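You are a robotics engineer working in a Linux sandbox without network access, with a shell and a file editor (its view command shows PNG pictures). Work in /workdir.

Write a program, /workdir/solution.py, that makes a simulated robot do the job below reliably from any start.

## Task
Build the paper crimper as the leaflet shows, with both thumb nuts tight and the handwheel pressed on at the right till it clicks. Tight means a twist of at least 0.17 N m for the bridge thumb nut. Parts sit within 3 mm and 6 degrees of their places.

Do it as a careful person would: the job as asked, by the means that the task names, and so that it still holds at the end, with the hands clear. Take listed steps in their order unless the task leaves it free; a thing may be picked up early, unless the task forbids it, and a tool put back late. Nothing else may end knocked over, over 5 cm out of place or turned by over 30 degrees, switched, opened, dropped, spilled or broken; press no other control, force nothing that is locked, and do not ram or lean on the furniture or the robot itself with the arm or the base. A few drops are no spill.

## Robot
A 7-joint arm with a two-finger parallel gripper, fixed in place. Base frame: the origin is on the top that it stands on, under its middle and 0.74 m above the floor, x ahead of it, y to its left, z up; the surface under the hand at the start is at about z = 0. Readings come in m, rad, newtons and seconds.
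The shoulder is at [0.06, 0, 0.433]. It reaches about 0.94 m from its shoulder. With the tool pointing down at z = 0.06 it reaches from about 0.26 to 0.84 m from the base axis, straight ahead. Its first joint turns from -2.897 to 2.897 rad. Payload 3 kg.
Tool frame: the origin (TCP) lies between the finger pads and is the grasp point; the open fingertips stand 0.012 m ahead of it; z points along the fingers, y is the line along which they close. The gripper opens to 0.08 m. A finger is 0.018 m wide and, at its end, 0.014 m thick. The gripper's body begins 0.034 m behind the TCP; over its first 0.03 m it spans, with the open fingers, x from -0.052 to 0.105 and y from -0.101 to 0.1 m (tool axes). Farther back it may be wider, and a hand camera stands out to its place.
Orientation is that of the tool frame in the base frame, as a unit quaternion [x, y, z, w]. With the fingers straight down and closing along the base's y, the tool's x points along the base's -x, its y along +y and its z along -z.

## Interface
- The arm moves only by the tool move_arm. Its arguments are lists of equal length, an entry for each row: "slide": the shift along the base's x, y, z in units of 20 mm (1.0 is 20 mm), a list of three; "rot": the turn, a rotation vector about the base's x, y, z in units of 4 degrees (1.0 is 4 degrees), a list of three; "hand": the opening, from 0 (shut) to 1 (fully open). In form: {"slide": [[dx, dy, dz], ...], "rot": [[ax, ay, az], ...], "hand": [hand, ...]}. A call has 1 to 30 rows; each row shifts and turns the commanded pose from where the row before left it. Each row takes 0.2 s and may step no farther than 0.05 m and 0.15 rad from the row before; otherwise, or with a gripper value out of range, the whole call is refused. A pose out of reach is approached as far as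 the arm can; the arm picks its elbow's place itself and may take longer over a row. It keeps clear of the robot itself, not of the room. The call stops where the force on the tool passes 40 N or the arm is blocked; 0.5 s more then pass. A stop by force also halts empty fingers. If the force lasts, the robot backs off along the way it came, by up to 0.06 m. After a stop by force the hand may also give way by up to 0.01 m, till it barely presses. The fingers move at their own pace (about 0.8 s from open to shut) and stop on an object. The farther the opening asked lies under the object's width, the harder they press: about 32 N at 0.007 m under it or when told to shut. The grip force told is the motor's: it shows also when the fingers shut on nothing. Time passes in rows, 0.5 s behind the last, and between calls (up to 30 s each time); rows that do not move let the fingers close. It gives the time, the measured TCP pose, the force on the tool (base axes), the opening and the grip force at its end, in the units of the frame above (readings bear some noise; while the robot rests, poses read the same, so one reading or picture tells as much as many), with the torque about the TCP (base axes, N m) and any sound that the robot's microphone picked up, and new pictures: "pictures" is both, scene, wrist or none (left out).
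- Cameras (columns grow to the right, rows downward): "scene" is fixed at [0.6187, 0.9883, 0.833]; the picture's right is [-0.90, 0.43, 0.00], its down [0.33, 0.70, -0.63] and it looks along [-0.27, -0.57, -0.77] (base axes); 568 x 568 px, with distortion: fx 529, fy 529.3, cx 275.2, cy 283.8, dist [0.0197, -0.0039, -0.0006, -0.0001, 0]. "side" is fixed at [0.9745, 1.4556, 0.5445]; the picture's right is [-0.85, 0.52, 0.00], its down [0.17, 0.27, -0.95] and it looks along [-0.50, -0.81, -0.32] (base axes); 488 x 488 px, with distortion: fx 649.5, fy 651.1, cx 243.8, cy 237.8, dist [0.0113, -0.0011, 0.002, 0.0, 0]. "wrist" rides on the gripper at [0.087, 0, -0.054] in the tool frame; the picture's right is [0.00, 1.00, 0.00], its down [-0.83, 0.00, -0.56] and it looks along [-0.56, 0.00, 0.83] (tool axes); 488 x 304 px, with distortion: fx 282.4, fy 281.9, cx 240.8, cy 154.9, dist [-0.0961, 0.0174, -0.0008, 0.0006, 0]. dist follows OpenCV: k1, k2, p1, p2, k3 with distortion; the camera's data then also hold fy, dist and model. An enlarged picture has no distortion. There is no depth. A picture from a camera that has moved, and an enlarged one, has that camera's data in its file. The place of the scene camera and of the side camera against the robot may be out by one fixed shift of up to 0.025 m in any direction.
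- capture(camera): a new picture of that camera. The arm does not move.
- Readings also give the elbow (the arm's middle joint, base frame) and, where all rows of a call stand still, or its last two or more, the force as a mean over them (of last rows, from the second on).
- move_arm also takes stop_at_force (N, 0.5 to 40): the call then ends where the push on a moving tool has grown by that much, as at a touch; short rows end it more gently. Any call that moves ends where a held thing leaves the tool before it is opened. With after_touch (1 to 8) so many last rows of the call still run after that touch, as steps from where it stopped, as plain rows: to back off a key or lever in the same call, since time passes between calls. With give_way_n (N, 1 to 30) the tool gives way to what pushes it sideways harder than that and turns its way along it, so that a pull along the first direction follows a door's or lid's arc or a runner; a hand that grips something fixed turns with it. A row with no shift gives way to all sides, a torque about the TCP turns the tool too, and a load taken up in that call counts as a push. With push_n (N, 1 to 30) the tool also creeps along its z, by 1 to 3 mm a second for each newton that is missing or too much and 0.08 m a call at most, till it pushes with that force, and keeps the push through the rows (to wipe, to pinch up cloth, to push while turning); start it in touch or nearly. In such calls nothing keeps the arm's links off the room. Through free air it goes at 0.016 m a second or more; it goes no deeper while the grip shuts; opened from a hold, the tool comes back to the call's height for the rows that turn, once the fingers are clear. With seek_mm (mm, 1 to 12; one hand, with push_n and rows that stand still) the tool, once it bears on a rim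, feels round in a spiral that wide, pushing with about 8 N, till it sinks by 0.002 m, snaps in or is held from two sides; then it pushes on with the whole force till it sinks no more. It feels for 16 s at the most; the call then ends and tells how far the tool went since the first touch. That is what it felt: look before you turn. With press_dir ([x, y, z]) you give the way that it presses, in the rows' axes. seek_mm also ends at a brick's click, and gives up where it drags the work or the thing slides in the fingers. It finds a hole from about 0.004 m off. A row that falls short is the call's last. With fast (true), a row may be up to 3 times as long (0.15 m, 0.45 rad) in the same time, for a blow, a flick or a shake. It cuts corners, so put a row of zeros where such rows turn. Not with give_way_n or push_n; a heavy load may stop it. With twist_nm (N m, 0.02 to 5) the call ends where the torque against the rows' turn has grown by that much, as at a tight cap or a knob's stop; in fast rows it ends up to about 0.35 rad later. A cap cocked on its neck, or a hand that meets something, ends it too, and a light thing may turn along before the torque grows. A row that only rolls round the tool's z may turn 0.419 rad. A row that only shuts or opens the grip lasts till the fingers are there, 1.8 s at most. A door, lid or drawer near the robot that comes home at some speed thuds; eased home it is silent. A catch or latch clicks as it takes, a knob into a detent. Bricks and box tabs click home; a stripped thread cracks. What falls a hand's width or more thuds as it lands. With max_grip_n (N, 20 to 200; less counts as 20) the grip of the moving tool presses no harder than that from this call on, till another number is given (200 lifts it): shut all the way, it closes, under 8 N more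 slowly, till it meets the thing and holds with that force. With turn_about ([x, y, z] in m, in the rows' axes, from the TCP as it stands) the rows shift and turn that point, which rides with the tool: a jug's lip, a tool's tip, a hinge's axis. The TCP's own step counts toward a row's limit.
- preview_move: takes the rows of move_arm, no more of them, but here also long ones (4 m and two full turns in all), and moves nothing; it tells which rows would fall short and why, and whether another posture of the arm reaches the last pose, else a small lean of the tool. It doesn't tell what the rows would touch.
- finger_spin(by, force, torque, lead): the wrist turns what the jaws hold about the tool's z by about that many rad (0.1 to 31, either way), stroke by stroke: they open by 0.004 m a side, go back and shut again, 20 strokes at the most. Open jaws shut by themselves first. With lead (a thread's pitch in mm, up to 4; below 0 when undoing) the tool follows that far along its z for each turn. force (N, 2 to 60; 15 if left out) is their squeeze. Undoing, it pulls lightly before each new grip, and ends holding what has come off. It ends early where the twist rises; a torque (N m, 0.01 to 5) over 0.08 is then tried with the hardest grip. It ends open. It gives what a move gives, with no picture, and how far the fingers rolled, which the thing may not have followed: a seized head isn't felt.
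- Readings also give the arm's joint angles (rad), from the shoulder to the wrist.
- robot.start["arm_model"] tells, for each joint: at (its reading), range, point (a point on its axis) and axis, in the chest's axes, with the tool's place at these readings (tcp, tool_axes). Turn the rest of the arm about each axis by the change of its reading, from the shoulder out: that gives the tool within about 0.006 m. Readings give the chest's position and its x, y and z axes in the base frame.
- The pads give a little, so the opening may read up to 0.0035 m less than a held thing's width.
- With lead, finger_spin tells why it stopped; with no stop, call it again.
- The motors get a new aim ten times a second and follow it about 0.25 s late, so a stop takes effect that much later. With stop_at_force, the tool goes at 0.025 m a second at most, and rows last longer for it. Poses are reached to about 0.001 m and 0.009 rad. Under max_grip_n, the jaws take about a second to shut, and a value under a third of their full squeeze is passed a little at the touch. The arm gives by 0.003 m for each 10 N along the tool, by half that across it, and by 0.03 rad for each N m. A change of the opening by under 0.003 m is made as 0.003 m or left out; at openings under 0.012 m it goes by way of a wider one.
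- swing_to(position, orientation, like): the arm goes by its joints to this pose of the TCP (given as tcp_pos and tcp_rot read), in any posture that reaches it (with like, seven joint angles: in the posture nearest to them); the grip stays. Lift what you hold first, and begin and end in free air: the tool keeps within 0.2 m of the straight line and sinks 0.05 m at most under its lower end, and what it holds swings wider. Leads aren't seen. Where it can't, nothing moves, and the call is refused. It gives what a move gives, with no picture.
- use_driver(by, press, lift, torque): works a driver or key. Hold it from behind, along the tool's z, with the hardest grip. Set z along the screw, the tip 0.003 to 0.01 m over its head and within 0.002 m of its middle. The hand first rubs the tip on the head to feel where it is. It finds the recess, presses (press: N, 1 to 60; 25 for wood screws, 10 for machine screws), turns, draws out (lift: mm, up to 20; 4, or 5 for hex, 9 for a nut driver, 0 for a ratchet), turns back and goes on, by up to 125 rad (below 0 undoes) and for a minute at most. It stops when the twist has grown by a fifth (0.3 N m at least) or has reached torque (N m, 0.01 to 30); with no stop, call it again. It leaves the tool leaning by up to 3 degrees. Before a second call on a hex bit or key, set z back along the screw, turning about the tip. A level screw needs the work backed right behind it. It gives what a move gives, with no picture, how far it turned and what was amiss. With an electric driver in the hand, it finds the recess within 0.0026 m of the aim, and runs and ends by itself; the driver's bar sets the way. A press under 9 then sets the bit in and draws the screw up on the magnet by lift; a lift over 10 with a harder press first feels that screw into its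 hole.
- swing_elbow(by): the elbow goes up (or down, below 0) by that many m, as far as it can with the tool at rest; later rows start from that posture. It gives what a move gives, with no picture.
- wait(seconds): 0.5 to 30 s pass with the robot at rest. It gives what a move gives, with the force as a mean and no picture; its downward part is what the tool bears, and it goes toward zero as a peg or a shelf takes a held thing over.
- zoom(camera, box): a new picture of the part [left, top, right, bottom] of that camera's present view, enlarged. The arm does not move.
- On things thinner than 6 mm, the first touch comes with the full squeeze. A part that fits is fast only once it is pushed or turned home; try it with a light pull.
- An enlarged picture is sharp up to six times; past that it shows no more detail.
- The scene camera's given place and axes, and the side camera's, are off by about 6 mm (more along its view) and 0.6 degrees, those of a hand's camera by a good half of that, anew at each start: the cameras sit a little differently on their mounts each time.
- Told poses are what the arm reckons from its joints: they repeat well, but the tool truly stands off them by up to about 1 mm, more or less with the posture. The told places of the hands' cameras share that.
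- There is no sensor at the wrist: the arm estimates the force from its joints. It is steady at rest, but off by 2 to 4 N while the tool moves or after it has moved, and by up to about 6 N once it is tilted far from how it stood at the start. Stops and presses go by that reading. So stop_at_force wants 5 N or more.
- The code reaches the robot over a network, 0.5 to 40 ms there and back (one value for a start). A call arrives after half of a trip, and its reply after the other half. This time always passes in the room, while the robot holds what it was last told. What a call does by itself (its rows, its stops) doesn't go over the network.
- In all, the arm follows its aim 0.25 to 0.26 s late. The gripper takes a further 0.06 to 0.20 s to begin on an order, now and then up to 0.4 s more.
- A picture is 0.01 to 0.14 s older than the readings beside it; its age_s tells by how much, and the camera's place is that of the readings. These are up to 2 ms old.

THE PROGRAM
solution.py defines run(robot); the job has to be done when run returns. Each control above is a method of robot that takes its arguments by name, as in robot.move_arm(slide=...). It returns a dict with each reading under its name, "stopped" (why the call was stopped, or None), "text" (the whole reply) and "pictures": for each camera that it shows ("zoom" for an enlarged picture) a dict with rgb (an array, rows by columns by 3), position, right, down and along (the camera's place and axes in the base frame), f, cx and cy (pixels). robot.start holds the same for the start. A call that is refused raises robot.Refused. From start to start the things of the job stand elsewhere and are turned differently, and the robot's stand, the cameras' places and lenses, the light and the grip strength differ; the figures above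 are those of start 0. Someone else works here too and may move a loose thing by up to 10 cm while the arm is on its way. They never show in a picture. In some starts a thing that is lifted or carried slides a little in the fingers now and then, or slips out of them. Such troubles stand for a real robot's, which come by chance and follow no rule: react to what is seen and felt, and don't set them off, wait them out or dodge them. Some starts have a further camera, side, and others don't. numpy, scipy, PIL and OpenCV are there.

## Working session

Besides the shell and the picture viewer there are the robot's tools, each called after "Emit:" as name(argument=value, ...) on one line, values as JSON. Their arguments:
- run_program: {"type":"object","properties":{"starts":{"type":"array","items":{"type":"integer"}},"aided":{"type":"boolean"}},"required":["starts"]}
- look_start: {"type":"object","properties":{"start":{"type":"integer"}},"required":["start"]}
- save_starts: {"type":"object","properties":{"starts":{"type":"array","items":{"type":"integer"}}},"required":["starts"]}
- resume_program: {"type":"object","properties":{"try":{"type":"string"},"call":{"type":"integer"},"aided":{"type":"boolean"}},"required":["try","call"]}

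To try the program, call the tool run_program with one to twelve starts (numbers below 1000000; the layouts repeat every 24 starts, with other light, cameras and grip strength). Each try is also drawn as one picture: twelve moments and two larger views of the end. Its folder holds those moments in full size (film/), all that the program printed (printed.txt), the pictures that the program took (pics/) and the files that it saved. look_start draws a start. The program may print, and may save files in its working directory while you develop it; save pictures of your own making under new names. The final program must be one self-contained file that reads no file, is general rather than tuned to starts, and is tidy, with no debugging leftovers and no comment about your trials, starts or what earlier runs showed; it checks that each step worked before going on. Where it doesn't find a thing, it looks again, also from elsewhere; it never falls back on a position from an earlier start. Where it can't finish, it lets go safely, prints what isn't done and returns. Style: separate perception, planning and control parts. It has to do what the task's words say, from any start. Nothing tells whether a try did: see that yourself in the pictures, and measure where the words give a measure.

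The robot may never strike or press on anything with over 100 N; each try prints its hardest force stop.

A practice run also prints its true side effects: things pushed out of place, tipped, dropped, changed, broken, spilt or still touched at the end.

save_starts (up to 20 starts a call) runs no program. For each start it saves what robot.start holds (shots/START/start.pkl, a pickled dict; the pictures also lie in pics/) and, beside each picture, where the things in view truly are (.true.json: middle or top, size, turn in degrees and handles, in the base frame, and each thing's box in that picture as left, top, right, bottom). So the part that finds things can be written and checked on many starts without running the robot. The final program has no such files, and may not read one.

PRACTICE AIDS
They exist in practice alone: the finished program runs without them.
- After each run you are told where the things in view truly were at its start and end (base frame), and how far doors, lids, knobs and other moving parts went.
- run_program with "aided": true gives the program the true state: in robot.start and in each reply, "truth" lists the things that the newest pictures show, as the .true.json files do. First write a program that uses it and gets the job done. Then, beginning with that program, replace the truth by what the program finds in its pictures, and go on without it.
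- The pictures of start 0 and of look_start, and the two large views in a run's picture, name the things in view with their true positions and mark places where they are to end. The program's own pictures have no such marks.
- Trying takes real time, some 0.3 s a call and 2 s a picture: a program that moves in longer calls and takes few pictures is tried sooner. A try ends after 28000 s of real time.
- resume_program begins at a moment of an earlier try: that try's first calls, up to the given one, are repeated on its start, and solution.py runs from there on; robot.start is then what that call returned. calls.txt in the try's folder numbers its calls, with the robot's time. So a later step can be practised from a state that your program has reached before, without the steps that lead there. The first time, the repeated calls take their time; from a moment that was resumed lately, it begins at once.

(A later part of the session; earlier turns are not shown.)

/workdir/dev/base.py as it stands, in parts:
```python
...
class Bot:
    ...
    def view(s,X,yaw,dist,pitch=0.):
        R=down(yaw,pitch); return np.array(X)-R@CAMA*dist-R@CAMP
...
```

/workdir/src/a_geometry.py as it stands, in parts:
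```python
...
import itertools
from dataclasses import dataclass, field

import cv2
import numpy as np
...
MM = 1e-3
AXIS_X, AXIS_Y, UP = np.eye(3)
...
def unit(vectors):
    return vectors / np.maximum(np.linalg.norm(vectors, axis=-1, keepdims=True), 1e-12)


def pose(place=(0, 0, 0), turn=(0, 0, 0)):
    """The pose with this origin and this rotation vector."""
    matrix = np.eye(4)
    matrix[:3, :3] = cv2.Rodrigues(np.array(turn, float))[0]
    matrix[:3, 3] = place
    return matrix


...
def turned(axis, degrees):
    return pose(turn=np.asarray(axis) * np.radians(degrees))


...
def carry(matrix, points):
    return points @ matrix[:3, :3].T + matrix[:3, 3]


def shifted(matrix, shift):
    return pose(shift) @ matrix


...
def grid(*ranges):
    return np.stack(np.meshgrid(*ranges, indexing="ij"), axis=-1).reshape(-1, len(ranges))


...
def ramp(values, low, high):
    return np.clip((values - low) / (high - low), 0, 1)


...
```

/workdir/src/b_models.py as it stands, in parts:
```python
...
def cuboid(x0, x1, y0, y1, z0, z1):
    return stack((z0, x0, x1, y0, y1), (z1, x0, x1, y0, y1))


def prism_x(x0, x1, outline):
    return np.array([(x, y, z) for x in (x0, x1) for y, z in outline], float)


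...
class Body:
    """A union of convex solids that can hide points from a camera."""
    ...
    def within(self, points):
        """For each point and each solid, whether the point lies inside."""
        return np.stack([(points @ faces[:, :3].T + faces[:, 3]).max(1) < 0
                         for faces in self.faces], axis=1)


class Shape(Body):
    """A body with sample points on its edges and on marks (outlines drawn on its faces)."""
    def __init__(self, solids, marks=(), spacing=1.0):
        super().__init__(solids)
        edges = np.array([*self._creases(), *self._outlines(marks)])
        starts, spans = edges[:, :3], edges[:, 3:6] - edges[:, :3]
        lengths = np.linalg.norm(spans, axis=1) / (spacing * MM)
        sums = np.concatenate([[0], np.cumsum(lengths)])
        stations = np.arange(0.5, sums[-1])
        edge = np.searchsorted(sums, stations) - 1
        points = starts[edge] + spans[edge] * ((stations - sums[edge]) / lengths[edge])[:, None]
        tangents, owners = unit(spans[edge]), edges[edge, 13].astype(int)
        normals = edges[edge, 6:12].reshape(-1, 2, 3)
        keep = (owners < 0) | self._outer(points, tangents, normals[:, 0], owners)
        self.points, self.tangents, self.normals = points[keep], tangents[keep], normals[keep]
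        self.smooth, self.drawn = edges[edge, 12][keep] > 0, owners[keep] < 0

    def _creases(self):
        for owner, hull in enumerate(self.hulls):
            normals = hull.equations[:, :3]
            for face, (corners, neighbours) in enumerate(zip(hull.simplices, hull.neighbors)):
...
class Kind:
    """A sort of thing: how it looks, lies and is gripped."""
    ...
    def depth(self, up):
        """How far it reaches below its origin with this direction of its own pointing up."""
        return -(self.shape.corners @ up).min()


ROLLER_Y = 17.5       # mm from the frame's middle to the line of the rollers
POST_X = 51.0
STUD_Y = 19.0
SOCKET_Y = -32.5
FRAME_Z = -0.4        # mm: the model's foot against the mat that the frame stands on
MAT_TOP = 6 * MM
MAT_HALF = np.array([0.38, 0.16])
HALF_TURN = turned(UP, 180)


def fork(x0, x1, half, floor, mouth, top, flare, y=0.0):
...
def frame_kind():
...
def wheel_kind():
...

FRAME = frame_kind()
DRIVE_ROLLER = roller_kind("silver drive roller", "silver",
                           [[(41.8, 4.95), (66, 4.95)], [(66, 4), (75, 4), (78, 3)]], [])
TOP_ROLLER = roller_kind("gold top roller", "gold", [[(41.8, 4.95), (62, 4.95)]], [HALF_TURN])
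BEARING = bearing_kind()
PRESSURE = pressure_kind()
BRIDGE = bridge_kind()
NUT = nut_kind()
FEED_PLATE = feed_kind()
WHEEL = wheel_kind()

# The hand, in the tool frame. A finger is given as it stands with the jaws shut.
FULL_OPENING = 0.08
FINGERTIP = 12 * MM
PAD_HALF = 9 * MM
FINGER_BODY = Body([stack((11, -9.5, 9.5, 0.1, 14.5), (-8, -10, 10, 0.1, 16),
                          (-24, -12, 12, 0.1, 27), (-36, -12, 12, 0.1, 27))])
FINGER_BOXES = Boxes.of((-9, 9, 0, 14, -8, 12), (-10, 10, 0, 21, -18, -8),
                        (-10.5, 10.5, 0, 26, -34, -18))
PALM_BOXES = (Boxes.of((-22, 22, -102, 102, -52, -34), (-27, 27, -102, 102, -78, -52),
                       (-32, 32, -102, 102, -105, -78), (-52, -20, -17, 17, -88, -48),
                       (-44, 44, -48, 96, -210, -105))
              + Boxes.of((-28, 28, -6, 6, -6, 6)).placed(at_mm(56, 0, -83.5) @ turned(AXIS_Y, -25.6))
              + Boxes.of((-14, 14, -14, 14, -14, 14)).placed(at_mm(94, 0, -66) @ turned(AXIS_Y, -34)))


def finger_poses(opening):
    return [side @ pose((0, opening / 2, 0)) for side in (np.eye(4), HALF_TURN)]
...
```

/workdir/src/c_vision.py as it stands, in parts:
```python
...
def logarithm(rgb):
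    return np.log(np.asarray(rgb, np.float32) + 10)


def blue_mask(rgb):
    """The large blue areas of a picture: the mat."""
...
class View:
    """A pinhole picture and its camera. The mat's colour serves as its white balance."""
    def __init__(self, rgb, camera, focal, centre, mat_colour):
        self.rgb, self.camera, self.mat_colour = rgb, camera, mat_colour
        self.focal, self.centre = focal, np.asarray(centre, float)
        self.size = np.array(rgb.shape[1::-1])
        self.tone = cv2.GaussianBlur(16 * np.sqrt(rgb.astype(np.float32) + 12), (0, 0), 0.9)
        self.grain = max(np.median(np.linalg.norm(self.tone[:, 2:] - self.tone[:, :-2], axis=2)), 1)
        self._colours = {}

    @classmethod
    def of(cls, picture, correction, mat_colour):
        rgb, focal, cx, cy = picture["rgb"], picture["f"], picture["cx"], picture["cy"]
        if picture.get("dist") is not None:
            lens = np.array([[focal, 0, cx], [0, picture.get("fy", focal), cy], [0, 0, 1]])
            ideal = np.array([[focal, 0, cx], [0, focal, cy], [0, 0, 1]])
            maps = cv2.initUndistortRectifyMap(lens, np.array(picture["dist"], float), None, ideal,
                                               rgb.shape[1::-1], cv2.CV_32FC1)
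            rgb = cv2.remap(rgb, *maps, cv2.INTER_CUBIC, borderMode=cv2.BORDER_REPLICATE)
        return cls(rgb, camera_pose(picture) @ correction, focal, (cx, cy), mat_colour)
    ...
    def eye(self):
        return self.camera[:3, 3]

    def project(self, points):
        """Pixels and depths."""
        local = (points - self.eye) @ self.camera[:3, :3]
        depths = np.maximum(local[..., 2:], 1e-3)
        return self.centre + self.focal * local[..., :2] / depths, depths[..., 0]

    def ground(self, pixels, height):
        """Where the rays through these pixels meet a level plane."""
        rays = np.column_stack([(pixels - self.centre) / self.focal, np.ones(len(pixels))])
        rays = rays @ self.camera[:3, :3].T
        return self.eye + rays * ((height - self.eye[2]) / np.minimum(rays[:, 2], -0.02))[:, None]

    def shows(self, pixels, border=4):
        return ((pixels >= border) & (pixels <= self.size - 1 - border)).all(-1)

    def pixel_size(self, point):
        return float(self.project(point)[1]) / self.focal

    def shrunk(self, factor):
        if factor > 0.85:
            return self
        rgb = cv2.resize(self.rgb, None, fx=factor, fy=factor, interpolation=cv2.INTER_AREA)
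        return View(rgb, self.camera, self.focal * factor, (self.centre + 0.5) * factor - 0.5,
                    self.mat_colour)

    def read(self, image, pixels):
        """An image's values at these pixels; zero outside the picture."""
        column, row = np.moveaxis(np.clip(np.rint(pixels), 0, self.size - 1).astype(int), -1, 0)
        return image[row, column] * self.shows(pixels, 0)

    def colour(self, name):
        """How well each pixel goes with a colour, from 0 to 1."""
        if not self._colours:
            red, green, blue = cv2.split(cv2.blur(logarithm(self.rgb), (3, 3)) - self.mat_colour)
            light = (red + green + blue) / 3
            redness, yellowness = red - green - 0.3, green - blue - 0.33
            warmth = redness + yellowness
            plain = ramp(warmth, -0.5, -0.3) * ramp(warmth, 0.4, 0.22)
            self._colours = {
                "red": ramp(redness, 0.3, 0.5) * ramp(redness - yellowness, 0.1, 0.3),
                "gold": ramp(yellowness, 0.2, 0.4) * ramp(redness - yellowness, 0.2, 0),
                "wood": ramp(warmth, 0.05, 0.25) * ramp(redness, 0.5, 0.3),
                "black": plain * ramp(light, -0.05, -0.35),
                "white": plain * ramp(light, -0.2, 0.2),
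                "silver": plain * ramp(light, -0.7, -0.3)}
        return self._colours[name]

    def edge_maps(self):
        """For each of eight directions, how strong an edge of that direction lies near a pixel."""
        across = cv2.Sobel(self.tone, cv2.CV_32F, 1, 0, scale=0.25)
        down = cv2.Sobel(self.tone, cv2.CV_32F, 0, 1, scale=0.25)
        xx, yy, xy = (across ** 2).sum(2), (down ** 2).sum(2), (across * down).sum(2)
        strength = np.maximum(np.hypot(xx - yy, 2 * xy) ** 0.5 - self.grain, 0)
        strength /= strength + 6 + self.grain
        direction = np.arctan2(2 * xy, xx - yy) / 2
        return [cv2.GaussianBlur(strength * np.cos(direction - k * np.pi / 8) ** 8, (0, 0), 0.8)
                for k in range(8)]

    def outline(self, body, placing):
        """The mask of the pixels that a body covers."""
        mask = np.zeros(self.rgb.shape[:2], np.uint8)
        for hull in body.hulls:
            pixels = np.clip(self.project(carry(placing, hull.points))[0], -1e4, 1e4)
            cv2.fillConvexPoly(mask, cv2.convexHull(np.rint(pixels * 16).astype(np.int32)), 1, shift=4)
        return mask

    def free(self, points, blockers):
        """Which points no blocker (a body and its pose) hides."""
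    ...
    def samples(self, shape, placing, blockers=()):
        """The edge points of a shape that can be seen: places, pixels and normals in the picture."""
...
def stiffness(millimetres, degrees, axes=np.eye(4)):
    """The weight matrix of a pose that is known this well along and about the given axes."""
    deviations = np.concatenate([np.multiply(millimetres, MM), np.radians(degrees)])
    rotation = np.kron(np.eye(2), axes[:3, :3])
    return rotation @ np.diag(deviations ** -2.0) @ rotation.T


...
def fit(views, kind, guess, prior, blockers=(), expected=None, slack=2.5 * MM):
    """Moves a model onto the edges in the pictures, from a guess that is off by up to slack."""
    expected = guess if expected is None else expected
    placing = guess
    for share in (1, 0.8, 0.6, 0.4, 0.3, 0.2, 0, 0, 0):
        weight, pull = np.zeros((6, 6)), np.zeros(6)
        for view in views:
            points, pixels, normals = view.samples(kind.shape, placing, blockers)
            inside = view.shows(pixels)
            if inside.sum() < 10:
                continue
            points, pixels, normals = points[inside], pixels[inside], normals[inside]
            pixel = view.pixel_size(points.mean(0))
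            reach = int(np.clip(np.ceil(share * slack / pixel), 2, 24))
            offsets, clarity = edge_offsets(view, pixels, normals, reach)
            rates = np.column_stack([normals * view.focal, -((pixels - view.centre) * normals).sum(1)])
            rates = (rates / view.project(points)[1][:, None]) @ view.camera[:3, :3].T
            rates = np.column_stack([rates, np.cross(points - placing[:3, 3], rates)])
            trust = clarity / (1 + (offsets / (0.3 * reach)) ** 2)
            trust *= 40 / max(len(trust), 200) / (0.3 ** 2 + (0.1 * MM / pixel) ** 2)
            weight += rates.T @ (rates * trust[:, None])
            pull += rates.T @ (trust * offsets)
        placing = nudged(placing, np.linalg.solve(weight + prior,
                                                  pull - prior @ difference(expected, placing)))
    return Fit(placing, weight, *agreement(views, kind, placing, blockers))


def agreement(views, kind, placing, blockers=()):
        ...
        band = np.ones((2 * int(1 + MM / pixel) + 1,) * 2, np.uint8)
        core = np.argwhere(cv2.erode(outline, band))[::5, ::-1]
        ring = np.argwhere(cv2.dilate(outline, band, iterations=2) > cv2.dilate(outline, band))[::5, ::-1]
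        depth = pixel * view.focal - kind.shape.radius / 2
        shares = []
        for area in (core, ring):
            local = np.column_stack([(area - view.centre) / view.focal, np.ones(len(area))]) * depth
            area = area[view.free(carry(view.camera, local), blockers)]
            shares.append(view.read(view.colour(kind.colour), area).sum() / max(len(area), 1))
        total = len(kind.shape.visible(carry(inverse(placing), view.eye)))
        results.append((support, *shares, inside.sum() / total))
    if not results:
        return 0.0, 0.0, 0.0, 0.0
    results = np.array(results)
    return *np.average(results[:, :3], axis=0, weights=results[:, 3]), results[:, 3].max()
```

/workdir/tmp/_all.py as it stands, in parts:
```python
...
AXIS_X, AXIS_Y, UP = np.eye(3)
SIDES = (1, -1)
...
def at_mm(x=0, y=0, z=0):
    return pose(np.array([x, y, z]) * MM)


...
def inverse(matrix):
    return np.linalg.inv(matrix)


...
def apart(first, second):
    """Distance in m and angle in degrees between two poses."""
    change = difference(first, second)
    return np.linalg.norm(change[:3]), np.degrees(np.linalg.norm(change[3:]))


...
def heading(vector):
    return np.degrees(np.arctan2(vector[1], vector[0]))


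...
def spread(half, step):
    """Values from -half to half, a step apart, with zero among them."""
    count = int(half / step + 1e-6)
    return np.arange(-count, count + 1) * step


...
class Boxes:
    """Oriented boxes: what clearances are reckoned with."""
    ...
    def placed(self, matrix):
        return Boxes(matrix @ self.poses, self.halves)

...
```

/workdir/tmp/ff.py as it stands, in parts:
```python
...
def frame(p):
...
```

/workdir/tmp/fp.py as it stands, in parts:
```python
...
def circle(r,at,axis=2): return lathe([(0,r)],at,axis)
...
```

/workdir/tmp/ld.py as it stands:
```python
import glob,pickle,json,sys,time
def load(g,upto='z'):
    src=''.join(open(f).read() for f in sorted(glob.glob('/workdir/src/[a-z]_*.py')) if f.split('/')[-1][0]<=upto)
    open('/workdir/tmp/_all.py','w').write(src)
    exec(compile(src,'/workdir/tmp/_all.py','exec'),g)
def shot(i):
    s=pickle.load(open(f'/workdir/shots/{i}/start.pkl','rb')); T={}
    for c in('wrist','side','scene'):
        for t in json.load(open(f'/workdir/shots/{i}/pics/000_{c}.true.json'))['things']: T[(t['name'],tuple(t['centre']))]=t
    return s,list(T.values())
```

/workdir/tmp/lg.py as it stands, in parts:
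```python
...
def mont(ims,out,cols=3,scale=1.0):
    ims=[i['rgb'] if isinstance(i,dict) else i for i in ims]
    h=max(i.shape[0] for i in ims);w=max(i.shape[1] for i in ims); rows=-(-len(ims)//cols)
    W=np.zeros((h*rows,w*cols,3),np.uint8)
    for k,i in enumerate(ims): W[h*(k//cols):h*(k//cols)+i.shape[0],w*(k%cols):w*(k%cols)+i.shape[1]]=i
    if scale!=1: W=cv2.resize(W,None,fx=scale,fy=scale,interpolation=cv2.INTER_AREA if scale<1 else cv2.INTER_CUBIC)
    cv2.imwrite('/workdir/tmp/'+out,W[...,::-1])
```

```bash
cd /workdir/src
cat > d_search.py <<'E'
# ================================================================================================
# Perception: searching pictures for things
# ================================================================================================

def sweep(view, kind, placings, shifts, blockers=(), known=None):
    """Scores each placing at each shift by the edges and the colour that it would meet."""
    maps, colour = np.array(view.edge_maps()), view.colour(kind.colour)
    if known is not None:
        maps, colour = np.where(known, 0.15, maps), np.where(known, 0.4, colour)
    maps = np.pad(maps, ((0, 0), (1, 1), (1, 1)), constant_values=0.1)
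    scores = np.zeros((len(placings), len(shifts)))
    for row, placing in enumerate(placings):
        points, _, normals = view.samples(kind.shape, placing, blockers)
        if len(points) < 20:
            continue
        chosen = np.linspace(0, len(points) - 1, min(len(points), 110)).astype(int)
        channels = np.rint(np.arctan2(normals[chosen, 1], normals[chosen, 0]) * 8 / np.pi)
        pixels = view.project(points[chosen] + shifts[:, None])[0]
        pixels = np.clip(np.rint(pixels) + 1, 0, view.size + 1).astype(int)
        edges = maps[channels.astype(int) % 8, pixels[..., 1], pixels[..., 0]].mean(1)
        filling = carry(placing, kind.shape.filling)
        filling = filling[view.free(filling, blockers)]
        tint = view.read(colour, view.project(filling + shifts[:, None])[0])
        scores[row] = edges * (0.2 + tint.sum(1) / max(len(filling), 1))
    return scores


def search_step(kind):
    return float(np.clip(kind.shape.radius / 9, 1.8 * MM, 4.5 * MM))


def lying(kind, up, yaw, floor):
    """The pose of a kind that rests on a level floor with its middle over the origin."""
    tipping = pose(turn=(np.pi, 0, 0)) if up[2] < -0.99 else pose(
        turn=unit(np.cross(up, UP)) * np.arccos(np.clip(up[2], -1, 1)))
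    placing = turned(UP, yaw) @ tipping
    middle = carry(placing, kind.shape.middle)
    return shifted(placing, (-middle[0], -middle[1], floor + kind.depth(up)))


def ways_to_lie(kind, rests, floor):
    placings = []
    for up in rests:
        span = 180 if any(np.allclose(twin[:3, :3] @ up, up) for twin in kind.twins) else 360
        count = np.radians(span) * kind.shape.radius / (1.6 * search_step(kind))
        if kind.spindle is not None and abs(kind.spindle @ up) > 0.9:
            count = 1
        level = floor + (kind.stand / 2 if up is kind.rests[0] else 0)
        placings += [lying(kind, up, yaw, level)
                     for yaw in np.linspace(0, span, int(np.ceil(count)), endpoint=False)]
    return placings


def straightened(kind, placing):
    """The same pose without the spin that a round thing doesn't show, and level if nearly so."""
    if kind.spindle is not None:
        across = np.cross(UP, placing[:3, :3] @ kind.spindle)
        if np.linalg.norm(across) > 0.07:
            across = placing[:3, :3].T @ across * (1 if kind.spindle[0] else -1)
            placing = placing @ pose(turn=kind.spindle * np.arctan2(
                np.cross(AXIS_Y, across) @ kind.spindle, across[1]))
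    up = placing[:3, :3] @ np.round(placing[2, :3])
    if up[2] / max(np.linalg.norm(up), 1e-9) > np.cos(np.radians(2.5)) and np.linalg.norm(up) < 1.1:
        middle = carry(placing, kind.shape.middle)
        placing = pose(middle, np.cross(up, UP)) @ pose(-middle) @ placing
    return placing


def best_guesses(kind, candidates, places):
    """From scored poses, the best few orientations at each of the best few places."""
    groups = []
    for _, placing in sorted(candidates, key=lambda candidate: -candidate[0]):
        middle = carry(placing, kind.shape.middle)
        group = next((group for group in groups if np.linalg.norm(
            carry(group[0], kind.shape.middle) - middle) < 0.8 * kind.shape.radius), None)
        if group is None:
            groups += [[placing]] if len(groups) < places else []
        elif len(group) < 4 and all(kind.mismatch(placing, other)[1] > 28 for other in group):
            group.append(placing)
    return groups


def search(view, kind, spots, blockers=(), rests=None, places=2):
    """Fits of a kind that lies with its middle near one of the spots, the best first."""
    step = search_step(kind)
    placings = ways_to_lie(kind, rests or kind.rests, MAT_TOP)
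    height = carry(placings[0], kind.shape.middle)[2]
    spots = np.column_stack([spots, np.full(len(spots), height)])
    spots = spots[view.shows(view.project(spots)[0], 0)]
    if not len(spots):
        return []
    coarse = view.shrunk(2.2 * view.pixel_size(spots.mean(0)) / step)
    known = np.zeros(coarse.rgb.shape[:2], bool)
    for body, placing in blockers:
        known |= cv2.dilate(coarse.outline(body, placing), None) > 0
    size = max(int(kind.shape.radius / coarse.pixel_size(spots.mean(0))), 3)
    tinted = cv2.blur((coarse.colour(kind.colour) * ~known).astype(np.float32), (size, size))
    busy = cv2.blur((np.max(coarse.edge_maps(), axis=0) * ~known).astype(np.float32),
                    (2 * size, 2 * size))
    pixels = coarse.project(spots)[0]
    spots = spots[(coarse.read(tinted, pixels) > 0.2) & (coarse.read(busy, pixels) > 0.03)]
    cell = 0.3 * np.linalg.norm(view.eye - spots.mean(0)) if len(spots) else 1
    cells = np.floor((spots - spots.min(0, initial=9)) / cell) @ (1, 1000, 0)
    candidates = []
    for number in np.unique(cells):
        group = spots[cells == number] * (1, 1, 0)
        centre = group.mean(0)
        here = [shifted(placing, centre) for placing in placings]
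        scores = sweep(coarse, kind, here, group - centre, known=known)
        best = scores.argmax(0)
        for column in np.argsort(-scores.max(0))[:150]:
            candidates.append((scores[best[column], column], shifted(placings[best[column]], group[column])))
        for row, column in enumerate(scores.argmax(1)):
            candidates.append((scores[row, column], shifted(placings[row], group[column])))
    prior = stiffness((15, 15, 4), (5, 5, 20))
    fits = [max((fit([view], kind, guess, prior, blockers, slack=1.5 * step) for guess in group),
                key=lambda found: found.quality)
            for group in best_guesses(kind, candidates, places)]
    return sorted(fits, key=lambda found: -found.quality)


E
python - <<'E'
import re
p='/workdir/src/b_models.py'; s=open(p).read()
s=s.replace('''        self.smooth, self.drawn = edges[edge, 12][keep] > 0, owners[keep] < 0
''','''        self.smooth, self.drawn = edges[edge, 12][keep] > 0, owners[keep] < 0
        lattice = grid(*np.linspace(self.corners.min(0), self.corners.max(0), 12).T[:, 1:-1])
        inner = lattice[self.within(lattice).any(1)]
        self.filling = inner[np.linspace(0, len(inner) - 1, 37).astype(int)]
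''')
s=s.replace('''        return -(self.shape.corners @ up).min()
''','''        return -(self.shape.corners @ up).min()

    def alike(self, placing):
        return [placing] + [placing @ twin for twin in self.twins]

    def mismatch(self, first, second):
        """By how many m and degrees two poses of it differ, as far as that shows."""
        distance = np.linalg.norm(carry(first, self.shape.middle) - carry(second, self.shape.middle))
        turns = [first[:3, :3].T @ other[:3, :3] for other in self.alike(second)]
        cosine = max((np.trace(turn) - 1) / 2 if self.spindle is None
                     else self.spindle @ turn @ self.spindle for turn in turns)
        return distance, np.degrees(np.arccos(np.clip(cosine, -1, 1)))
''')
open(p,'w').write(s)
p='/workdir/src/c_vision.py'; s=open(p).read()
s=s.replace('''        self._colours = {}

    @classmethod''','''
    @classmethod''')
a=s.index('    def colour(self, name):'); b=s.index('    def edge_maps')
s=s[:a]+'''    @cached_property
    def colours(self):
        """How well each pixel goes with each colour, from 0 to 1."""
        red, green, blue = cv2.split(cv2.blur(logarithm(self.rgb), (3, 3)) - self.mat_colour)
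        light = (red + green + blue) / 3
        redness, yellowness = red - green - 0.3, green - blue - 0.33
        warmth = redness + yellowness
        plain = ramp(warmth, -0.5, -0.3) * ramp(warmth, 0.4, 0.22)
        return {"red": ramp(redness, 0.3, 0.5) * ramp(redness - yellowness, 0.1, 0.3),
                "pink": ramp(redness - yellowness, 0.1, 0.25) * ramp(warmth, 0, 0.15),
                "gold": ramp(yellowness, 0.2, 0.4) * ramp(redness - yellowness, 0.2, 0),
                "wood": ramp(warmth, 0.05, 0.25) * ramp(redness, 0.5, 0.3),
                "blue": ramp(warmth, -0.3, -0.45),
                "black": plain * ramp(light, -0.05, -0.35),
                "white": plain * ramp(light, -0.2, 0.2),
                "silver": plain * ramp(light, -0.7, -0.3)}

    @cached_property
'''+s[b:]
s=s.replace('''        return [cv2.GaussianBlur(strength * np.cos(direction - k * np.pi / 8) ** 8, (0, 0), 0.8)
                for k in range(8)]''','''        return np.array([cv2.GaussianBlur(strength * np.cos(direction - k * np.pi / 8) ** 8,
                                          (0, 0), 0.8) for k in range(8)])''')
s=s.replace('view.colour(kind.colour)','view.colours[kind.colour]')
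open(p,'w').write(s)
p='/workdir/src/d_search.py'; s=open(p).read()
s=s.replace('np.array(view.edge_maps()), view.colour(kind.colour)','view.edge_maps, view.colours[kind.colour]').replace('coarse.colour(kind.colour)','coarse.colours[kind.colour]').replace('np.max(coarse.edge_maps(), axis=0)','coarse.edge_maps.max(0)')
open(p,'w').write(s)
p='/workdir/src/a_geometry.py'; s=open(p).read()
s=s.replace('from dataclasses import dataclass, field\n','from dataclasses import dataclass, field\nfrom functools import cached_property\n')
open(p,'w').write(s)
E
cd ../tmp; cat >> ld.py <<'E'
def draw(v,items,scale=1.5,gamma=.7,blockers=()):
    import numpy as np,cv2
    im=(255*(v.rgb/255.)**gamma).astype(np.uint8); im=cv2.resize(im,None,fx=scale,fy=scale,interpolation=cv2.INTER_CUBIC)
    for k,T,*txt in items:
        P,uv,n=v.samples(k.shape,T,blockers)
        for u in uv[::2]:
            if abs(u).max()<3000: cv2.circle(im,tuple(np.round(((u+.5)*scale-.5)*16).astype(int)),8,(0,255,0),-1,cv2.LINE_AA,4)
        if txt and len(uv): cv2.putText(im,txt[0],tuple((uv.min(0)*scale).clip(0,3000).astype(int)),0,.45,(255,255,0),1,cv2.LINE_AA)
    return im
E
cat > t1.py <<'E'
from ld import *; load(globals()); from lg import mont
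ims=[]
for i in (1,7,8,9):
    s,Z=pickle.load(open(f'../runs/007_start{i}/log.pkl','rb')); p=s['pictures']['scene']; mc=np.median(logarithm(p['rgb'])[blue_mask(p['rgb'])],0)
    v=View.of(Z[3],np.eye(4),mc); c=v.colours
    ims+=[v.rgb,(np.dstack([c['gold'],c['wood'],c['black']])*255).astype(np.uint8),(np.dstack([c['red'],c['white'],c['silver']])*255).astype(np.uint8)]
mont(ims,'a.png',3,.7)
E
python t1.py
```

```text
(no output)
```

View /workdir/tmp/a.png

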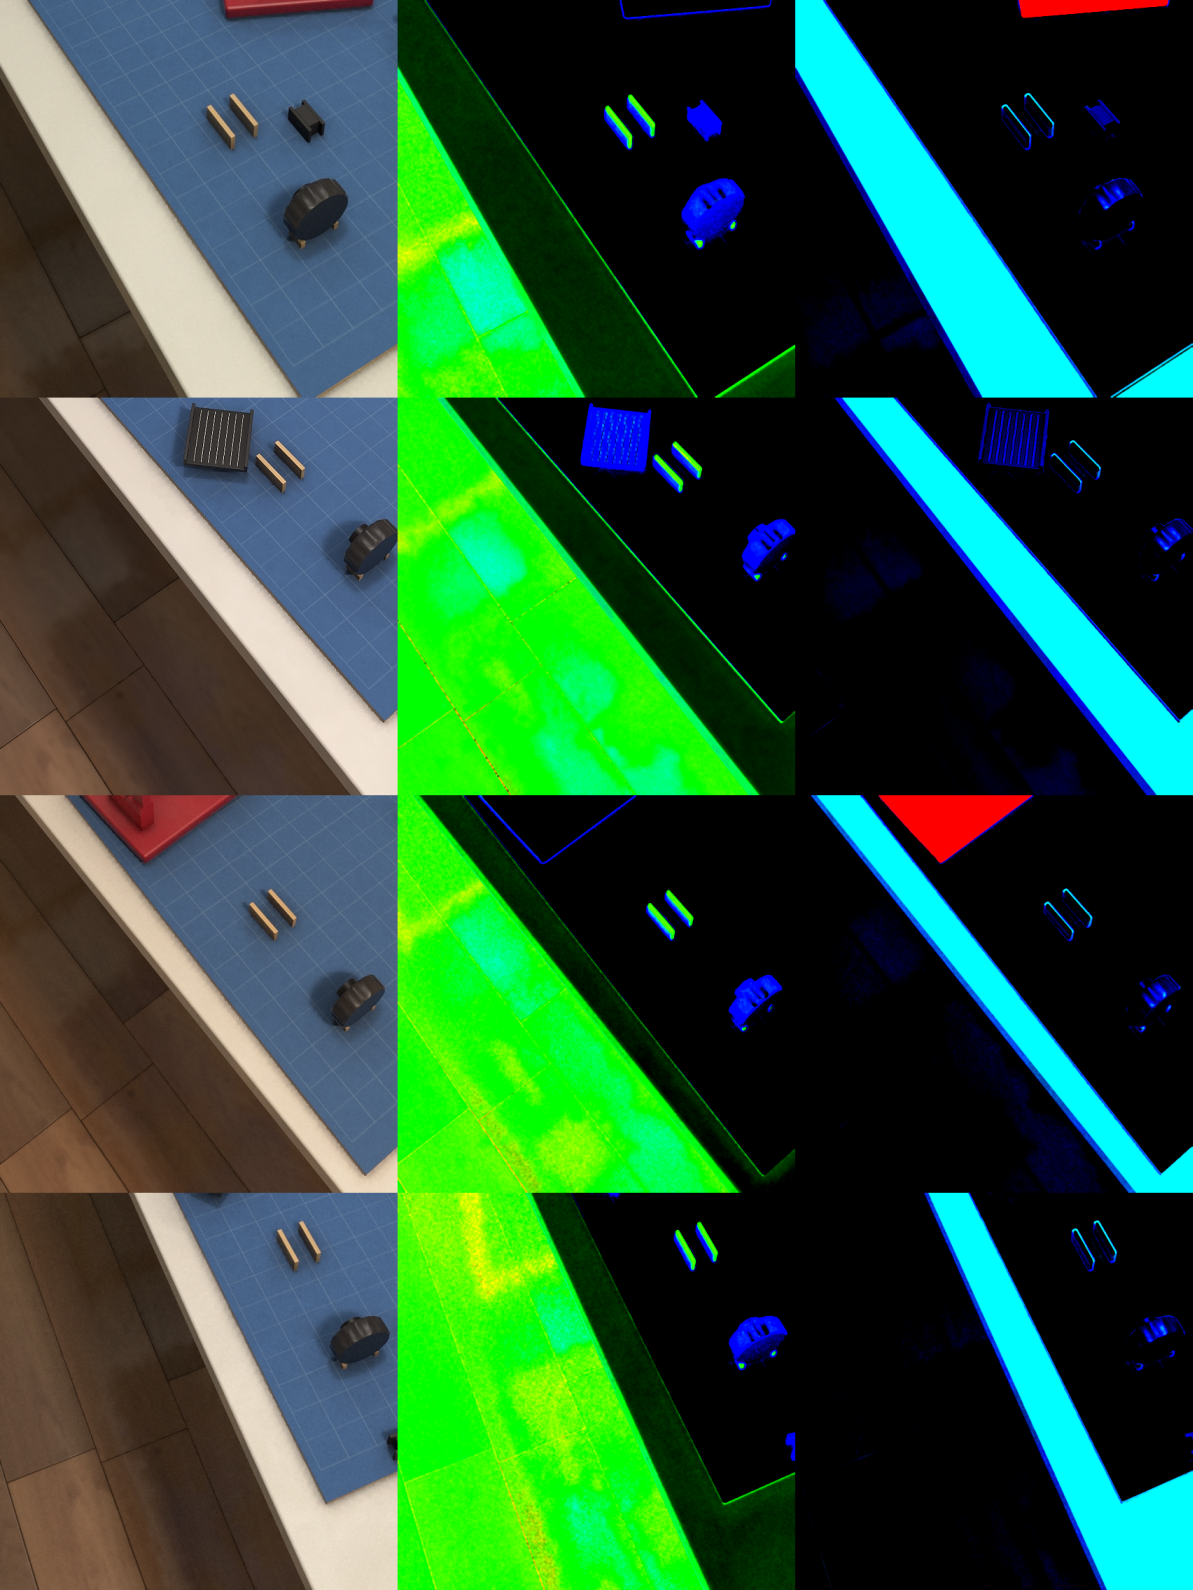

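```bash
cd /workdir/src
python - <<'E'
p='/workdir/src/b_models.py'; s=open(p).read()
s=s.replace('''WHEEL = wheel_kind()
''','''WHEEL = wheel_kind()
RAILS = plain_kind("pair of rails", "wood", [(-20, 20, 9 * s, 13 * s, 0, 15.5) for s in SIDES], 1)
MAT = plain_kind("mat", "blue", [(-380, 380, -160, 160, 0, 6)], 8)

# The leaflet leans back from its lower edge. It is found by the red patches of its drawings.
LEAFLET_FACE = at_mm(0, -95, 2) @ turned(AXIS_X, 60)
LEAFLET_PATCHES = MM * np.array([
    (-150, 207), (-46, 203), (55, 201), (156, 201), (-148, 112), (-47, 111), (54, 111),
    (150, 104), (-186, 22), (-19, 30), (96, 25), (148, 25)])
LEAFLET_BOXES = (Boxes.of((-210, 210, 0, 305, -60, 0)).placed(LEAFLET_FACE)
                 + Boxes.of((-210, 210, 55, 97, 0, 265)))
LEAFLET_BODY = Body([prism_x(-210, 210, [(-96, 0), (58, 265), (97, 0)])])

# The robot's own plinth and column, in the base frame.
PLINTH_SPANS = [(-150, 150, -125, 215, 68, 102), (-100, 125, -75, 75, 0, 330)]
PLINTH_BOXES = Boxes.of(*PLINTH_SPANS)
PLINTH_BODY = Body([cuboid(*span) for span in PLINTH_SPANS])
''')
s=s.replace('''FRAME = frame_kind()''','''def plain_kind(name, colour, spans, spacing):
    shape = Shape([cuboid(*span) for span in spans], spacing=spacing)
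    return Kind(name, colour, shape, Boxes.of(*spans), [UP], [HALF_TURN])


FRAME = frame_kind()''')
s=s.replace('''FRAME_Z = -0.4        # mm: the model's foot against the mat that the frame stands on
''','')
open(p,'w').write(s)
p='/workdir/src/c_vision.py'; s=open(p).read()
s=s.replace('''    def read(self, image, pixels):''','''    def cropped(self, points, margin):
        """The part of the picture that shows these points and a margin (in m) around them."""
        pixels, depths = self.project(points)
        margin = margin * self.focal / max(depths.min(), 0.05)
        left, top = np.clip(pixels.min(0) - margin, 0, self.size - 16).astype(int)
        right, bottom = np.maximum(pixels.max(0) + margin, (left + 16, top + 16)).astype(int)
        return View(self.rgb[top:bottom, left:right], self.camera, self.focal,
                    self.centre - (left, top), self.mat_colour)

    def sharpened(self, details):
        """This view, enlarged, with enlarged pictures of the same camera pasted in."""
        focal = np.median([detail.focal for detail in details])
        size = np.rint(self.size * focal / self.focal).astype(int)
        centre = (self.centre + 0.5) * focal / self.focal - 0.5
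        canvas = np.zeros((size[1], size[0], 3), np.uint8)
        for view in (self, *details):
            scale = focal / view.focal
            warp = np.column_stack([scale * np.eye(2), centre - scale * view.centre])
            cv2.warpAffine(view.rgb, warp, tuple(map(int, size)), canvas, cv2.INTER_CUBIC,
                           cv2.BORDER_TRANSPARENT)
        return View(canvas, self.camera, focal, centre, self.mat_colour)

    def read(self, image, pixels):''')
s=s.replace('''        self.tone = cv2.GaussianBlur(16 * np.sqrt(rgb.astype(np.float32) + 12), (0, 0), 0.9)
        self.grain = max(np.median(np.linalg.norm(self.tone[:, 2:] - self.tone[:, :-2], axis=2)), 1)
''','')
s=s.replace('''    def project(self, points):''','''    @cached_property
    def tone(self):
        return cv2.GaussianBlur(16 * np.sqrt(self.rgb.astype(np.float32) + 12), (0, 0), 0.9)

    @cached_property
    def grain(self):
        steps = np.linalg.norm(self.tone[::3, 2:] - self.tone[::3, :-2], axis=2)
        return float(np.clip(np.median(steps), 1.3, 3.5))

    def project(self, points):''')
s=s.replace('''    for view in views:
        _, pixels, normals = view.samples(kind.shape, placing, blockers)''','''    for view in views:
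        view = view.cropped(carry(placing, kind.shape.corners), 12 * MM)
        _, pixels, normals = view.samples(kind.shape, placing, blockers)''')
open(p,'w').write(s)
p='/workdir/src/d_search.py'; s=open(p).read()
s=s.replace('''    coarse = view.shrunk(''','''    view = view.cropped(spots, kind.shape.radius + 0.02)
    coarse = view.shrunk(''')
s+='''def spots_around(place, radius, kind):
    steps = spread(radius, search_step(kind))
    offsets = grid(steps, steps)
    return place[:2] + offsets[np.linalg.norm(offsets, axis=1) <= radius]


def spots_on(mat, margin, step):
    """Places on the mat and within a margin around it."""
    local = grid(spread(MAT_HALF[0] + margin, step), spread(MAT_HALF[1] + margin, step), [0])
    return carry(mat, local)[:, :2]


def find_mat(view):
    pixels = np.argwhere(blue_mask(view.rgb))[:, ::-1]
    if len(pixels) < 3000:
        return None
    centre, sides, angle = cv2.minAreaRect(view.ground(pixels, MAT_TOP)[:, :2].astype(np.float32))
    guess = pose((*centre, 0)) @ turned(UP, angle + 90 * (sides[1] > sides[0]))
    return fit([view], MAT, guess, stiffness((50, 50, 2), (0.1, 0.1, 5)), slack=0.04).pose


def find_leaflet(view, mat):
    """The leaflet's pose beside one of the mat's long sides, or None."""
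    pink = cv2.GaussianBlur(view.colours["pink"], (0, 0), 0.005 / view.pixel_size(mat[:3, 3]))
    around = np.array([(0, 0), (0, 0.05), (-0.05, 0.015), (0.05, 0.015)])
    spots = LEAFLET_PATCHES[:, None] + around
    spots = carry(LEAFLET_FACE, np.concatenate([spots, np.zeros((*spots.shape[:2], 1))], axis=2))
    shifts = grid(spread(0.3, 0.007), 0.33 + spread(0.17, 0.007), [0])
    best = (2.5, None)
    for side, yaw in itertools.product((mat, mat @ HALF_TURN), spread(36, 3)):
        points = carry(side, carry(turned(UP, yaw), spots) + shifts[:, None, None])
        values = view.read(pink, view.project(points)[0])
        scores = (values[..., 0] - values[..., 1:].mean(2)).sum(1)
        if scores.max() > best[0]:
            best = scores.max(), side @ pose(shifts[scores.argmax()]) @ turned(UP, yaw)
    return best[1]


'''
open(p,'w').write(s)
E
cd ../tmp; cat > t2.py <<'E'
from ld import *; load(globals()); from lg import mont
NM={'frame':FRAME,'drive':DRIVE_ROLLER,'gold':TOP_ROLLER,'white':BEARING,'pressure':PRESSURE,'silver bridge':BRIDGE,'nut':NUT,'feed':FEED_PLATE,'handwheel':WHEEL}
ims=[]
for i in map(int,sys.argv[1:]):
    t0=time.time()
    s,Z=pickle.load(open(f'../runs/007_start{i}/log.pkl','rb')); p=s['pictures']['scene']; mc=np.median(logarithm(p['rgb'])[blue_mask(p['rgb'])],0)
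    T=shot(i)[1]; w=View.of(p,np.eye(4),mc); v=w.sharpened([View.of(z,np.eye(4),mc) for z in Z])
    mat=find_mat(w); f=search(v,FRAME,spots_on(mat,.05,search_step(FRAME)),places=1)[0]
    fr=[t for t in T if 'frame' in t['name']][0]; F=pose([*fr['centre'][:2],.006])@turned(UP,fr['yaw'])
    f=fit([v],FRAME,f.pose,stiffness([25,25,25],[.6,.6,1]),slack=.005)
    fix=F@inverse(f.pose); v.camera=fix@v.camera; w.camera=v.camera
    mat=find_mat(w); lf=find_leaflet(w,mat); tl=[t for t in T if 'leaflet' in t['name']]; tm=[t for t in T if 'board' in t['name']]
    o=f'{i} t{time.time()-t0:.1f} fr q{f.quality:.2f} {apart(F,f.pose)[1]:.1f}deg'
    if tl: o+=f' leaf {((lf[:2,3]-tl[0]["centre"][:2])*1e3).round()} {heading(lf[:,0])-tl[0]["yaw"]:.0f}'
    if tm: o+=f' mat {((mat[:2,3]-tm[0]["centre"][:2])*1e3).round()}'
    print(o)
    B=[(FRAME.shape,F),(LEAFLET_BODY,lf),(PLINTH_BODY,np.eye(4))]; items=[(FRAME,F),(MAT,mat)]; o=''
    for k,n in[(BRIDGE,1),(DRIVE_ROLLER,1),(TOP_ROLLER,1),(FEED_PLATE,1),(WHEEL,1),(NUT,2),(BEARING,2),(PRESSURE,2),(RAILS,1)]:
        t0=time.time(); fs=search(v,k,spots_on(mat,.1,search_step(k)),B,places=n+2)
        o+=f' | {k.name.split()[-2 if k in(BEARING,PRESSURE,DRIVE_ROLLER,TOP_ROLLER) else -1][:4]} t{time.time()-t0:.0f}'
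        for j,f in enumerate(fs[:n+1]):
            c=carry(f.pose,k.shape.middle); tt=[t for t in T for key,kk in NM.items() if key in t['name'] and kk is k]
            e=min([np.linalg.norm(c-t['centre']) for t in tt],default=0)*1e3
            o+=f' {f.quality:.2f}'+(f'[{e:.0f}'+(f' up{np.round(f.pose[2,:3],1)}' if abs(f.pose[2,2])<.98 and k not in(DRIVE_ROLLER,TOP_ROLLER,WHEEL) else '')+']' if j<n else '')
            if j<n: B.append((k.shape,f.pose)); items.append((k,f.pose,f'{f.quality:.2f}'))
    print(o)
    ims.append(draw(v.cropped(carry(mat,MAT.shape.corners),.03),items,1))
mont(ims[:2],'a.png',2)
E
python t2.py 0 1 2 3 4 5 6 7 8 9 10 11
```

```text
0 t3.6 fr q0.83 0.7deg
 | brid t6 0.79[5] 0.41 | driv t6 0.77[10] 0.32 | top t1 0.50[4] 0.30 | plat t1 0.60[9] 0.44 | hand t1 0.69[7] 0.27 | nut t2 0.77[11] 0.69[8] 0.64 | bear t21 0.38[180] 0.32[227 up[ 0.1  1.  -0. ]] 0.30 | pres t3 0.94[2 up[ 0.2 -0.2  1. ]] 0.74[5] 0.37 | rail t2 0.42[0] 0.39
1 t3.2 fr q0.69 0.6deg
 | brid t6 0.97[3] 0.47 | driv t6 0.69[2] 0.30 | top t1 0.78[15] 0.28 | plat t1 0.86[8] 0.36 | hand t1 0.68[6] 0.35 | nut t1 0.80[7] 0.67[4] 0.58 | bear t23 0.84[2] 0.75[3] 0.25 | pres t3 0.93[6] 0.89[13] 0.56 | rail t2 0.35[0] 0.32
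2 t3.8 fr q0.78 1.0deg leaf [ 2. 10.] 1 mat [-0.  0.]
 | brid t6 0.97[1] 0.45 | driv t6 0.37[219] 0.31 | top t1 0.73[10] 0.35 | plat t1 0.27[353 up[-0.1  0.5  0.9]] 0.23 | hand t1 0.64[17] 0.27 | nut t2 0.72[20] 0.59[2 up[ 1.  0. -0.]] 0.56 | bear t22 0.47[156 up[0.1 1.  0. ]] 0.34[151] 0.32 | pres t3 0.74[8] 0.71[8] 0.48 | rail t2 0.91[0] 0.32
3 t3.2 fr q0.84 0.8deg leaf [1. 7.] 2
 | brid t6 0.75[15] 0.56 | driv t6 0.45[3] 0.23 | top t1 0.82[10] 0.20 | plat t1 0.36[411 up[0.  0.6 0.8]] 0.26 | hand t1 0.69[12] 0.33 | nut t2 0.66[10] 0.54[13] 0.37 | bear t19 0.70[2] 0.36[249 up[ 1.  -0.1  0. ]] 0.34 | pres t3 0.90[4] 0.79[6] 0.32 | rail t1 0.19[0] 0.18
4 t3.2 fr q0.76 0.3deg leaf [-6. -1.] 1
 | brid t6 0.98[2] 0.42 | driv t6 0.71[4] 0.32 | top t1 0.49[2] 0.20 | plat t1 0.43[4] 0.39 | hand t1 0.66[7] 0.24 | nut t2 0.80[16] 0.63[9] 0.61 | bear t20 0.52[442 up[-0.   1.   0.1]] 0.44[468 up[-0.  1.  0.]] 0.41 | pres t3 0.79[1] 0.72[6] 0.46 | rail t2 0.20[0] 0.16
5 t3.1 fr q0.84 0.7deg mat [-2. -1.]
 | brid t6 0.96[4] 0.44 | driv t6 0.75[9] 0.22 | top t0 0.65[15] 0.24 | plat t1 0.75[3] 0.27 | hand t1 0.68[8] 0.24 | nut t1 0.77[22] 0.66[6] 0.48 | bear t21 0.89[1] 0.72[1] 0.17 | pres t3 0.90[6] 0.85[13] 0.37 | rail t2 0.31[0] 0.25
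6 t3.2 fr q0.81 0.5deg leaf [-5. -3.] 1 mat [ 0. -0.]
 | brid t6 0.83[4] 0.53 | driv t6 0.69[5] 0.17 | top t1 0.41[5] 0.23 | plat t1 0.91[5] 0.43 | hand t1 0.66[5] 0.26 | nut t2 0.76[11] 0.62[10] 0.61 | bear t20 0.87[2] 0.63[5] 0.44 | pres t3 0.99[4] 0.74[9] 0.36 | rail t1 0.30[0] 0.21
7 t3.7 fr q0.86 0.3deg mat [-2. -1.]
 | brid t6 0.98[4] 0.36 | driv t6 0.76[9] 0.18 | top t1 0.77[18] 0.27 | plat t2 0.77[5] 0.30 | hand t2 0.69[6] 0.37 | nut t2 0.73[21] 0.62[5] 0.43 | bear t20 0.46[384 up[ 1.   0.3 -0.1]] 0.43[375 up[1.  0.3 0. ]] 0.38 | pres t3 0.97[6] 0.78[9] 0.42 | rail t2 0.25[0] 0.22
8 t3.0 fr q0.84 0.4deg leaf [-11.   3.] 2
 | brid t6 0.83[6] 0.29 | driv t6 0.71[4] 0.36 | top t1 0.43[11] 0.21 | plat t1 0.65[7] 0.25 | hand t1 0.67[9] 0.20 | nut t2 0.70[9] 0.63[6] 0.16 | bear t20 0.87[1] 0.59[4] 0.31 | pres t3 0.91[6] 0.81[12] 0.39 | rail t2 0.35[0] 0.25
9 t3.0 fr q0.77 0.4deg leaf [ -6. -11.] 2 mat [-1. -1.]
 | brid t6 0.78[3] 0.44 | driv t5 0.30[602] 0.21 | top t1 0.70[17] 0.22 | plat t1 0.77[5] 0.36 | hand t1 0.66[6] 0.21 | nut t2 0.74[6] 0.65[7] 0.62 | bear t16 0.89[2] 0.73[1] 0.32 | pres t3 0.84[10] 0.69[13] 0.30 | rail t2 0.78[0 up[0.1 0.3 0.9]] 0.44
10 t3.0 fr q0.76 0.4deg leaf [-6. -7.] 3 mat [-0. -2.]
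 | brid t6 0.85[6] 0.39 | driv t6 0.75[9] 0.26 | top t1 0.50[7] 0.23 | plat t1 0.77[2] 0.52 | hand t1 0.68[6] 0.24 | nut t2 0.82[9] 0.70[9] 0.65 | bear t19 0.42[373] 0.41[329 up[1.  0.1 0. ]] 0.37 | pres t4 0.76[8 up[ 0.   1.  -0.2]] 0.56[17 up[ 0.  1. -0.]] 0.55 | rail t2 0.45[0] 0.41
11 t3.3 fr q0.76 0.5deg
 | brid t6 0.91[8] 0.44 | driv t6 0.73[9] 0.20 | top t0 0.42[10] 0.25 | plat t1 0.69[11] 0.29 | hand t1 0.70[4] 0.26 | nut t2 0.82[9] 0.66[7] 0.54 | bear t23 0.86[2] 0.30[278 up[ 0.  1. -0.]] 0.28 | pres t3 0.93[7] 0.77[12] 0.49 | rail t2 0.25[0] 0.20
```

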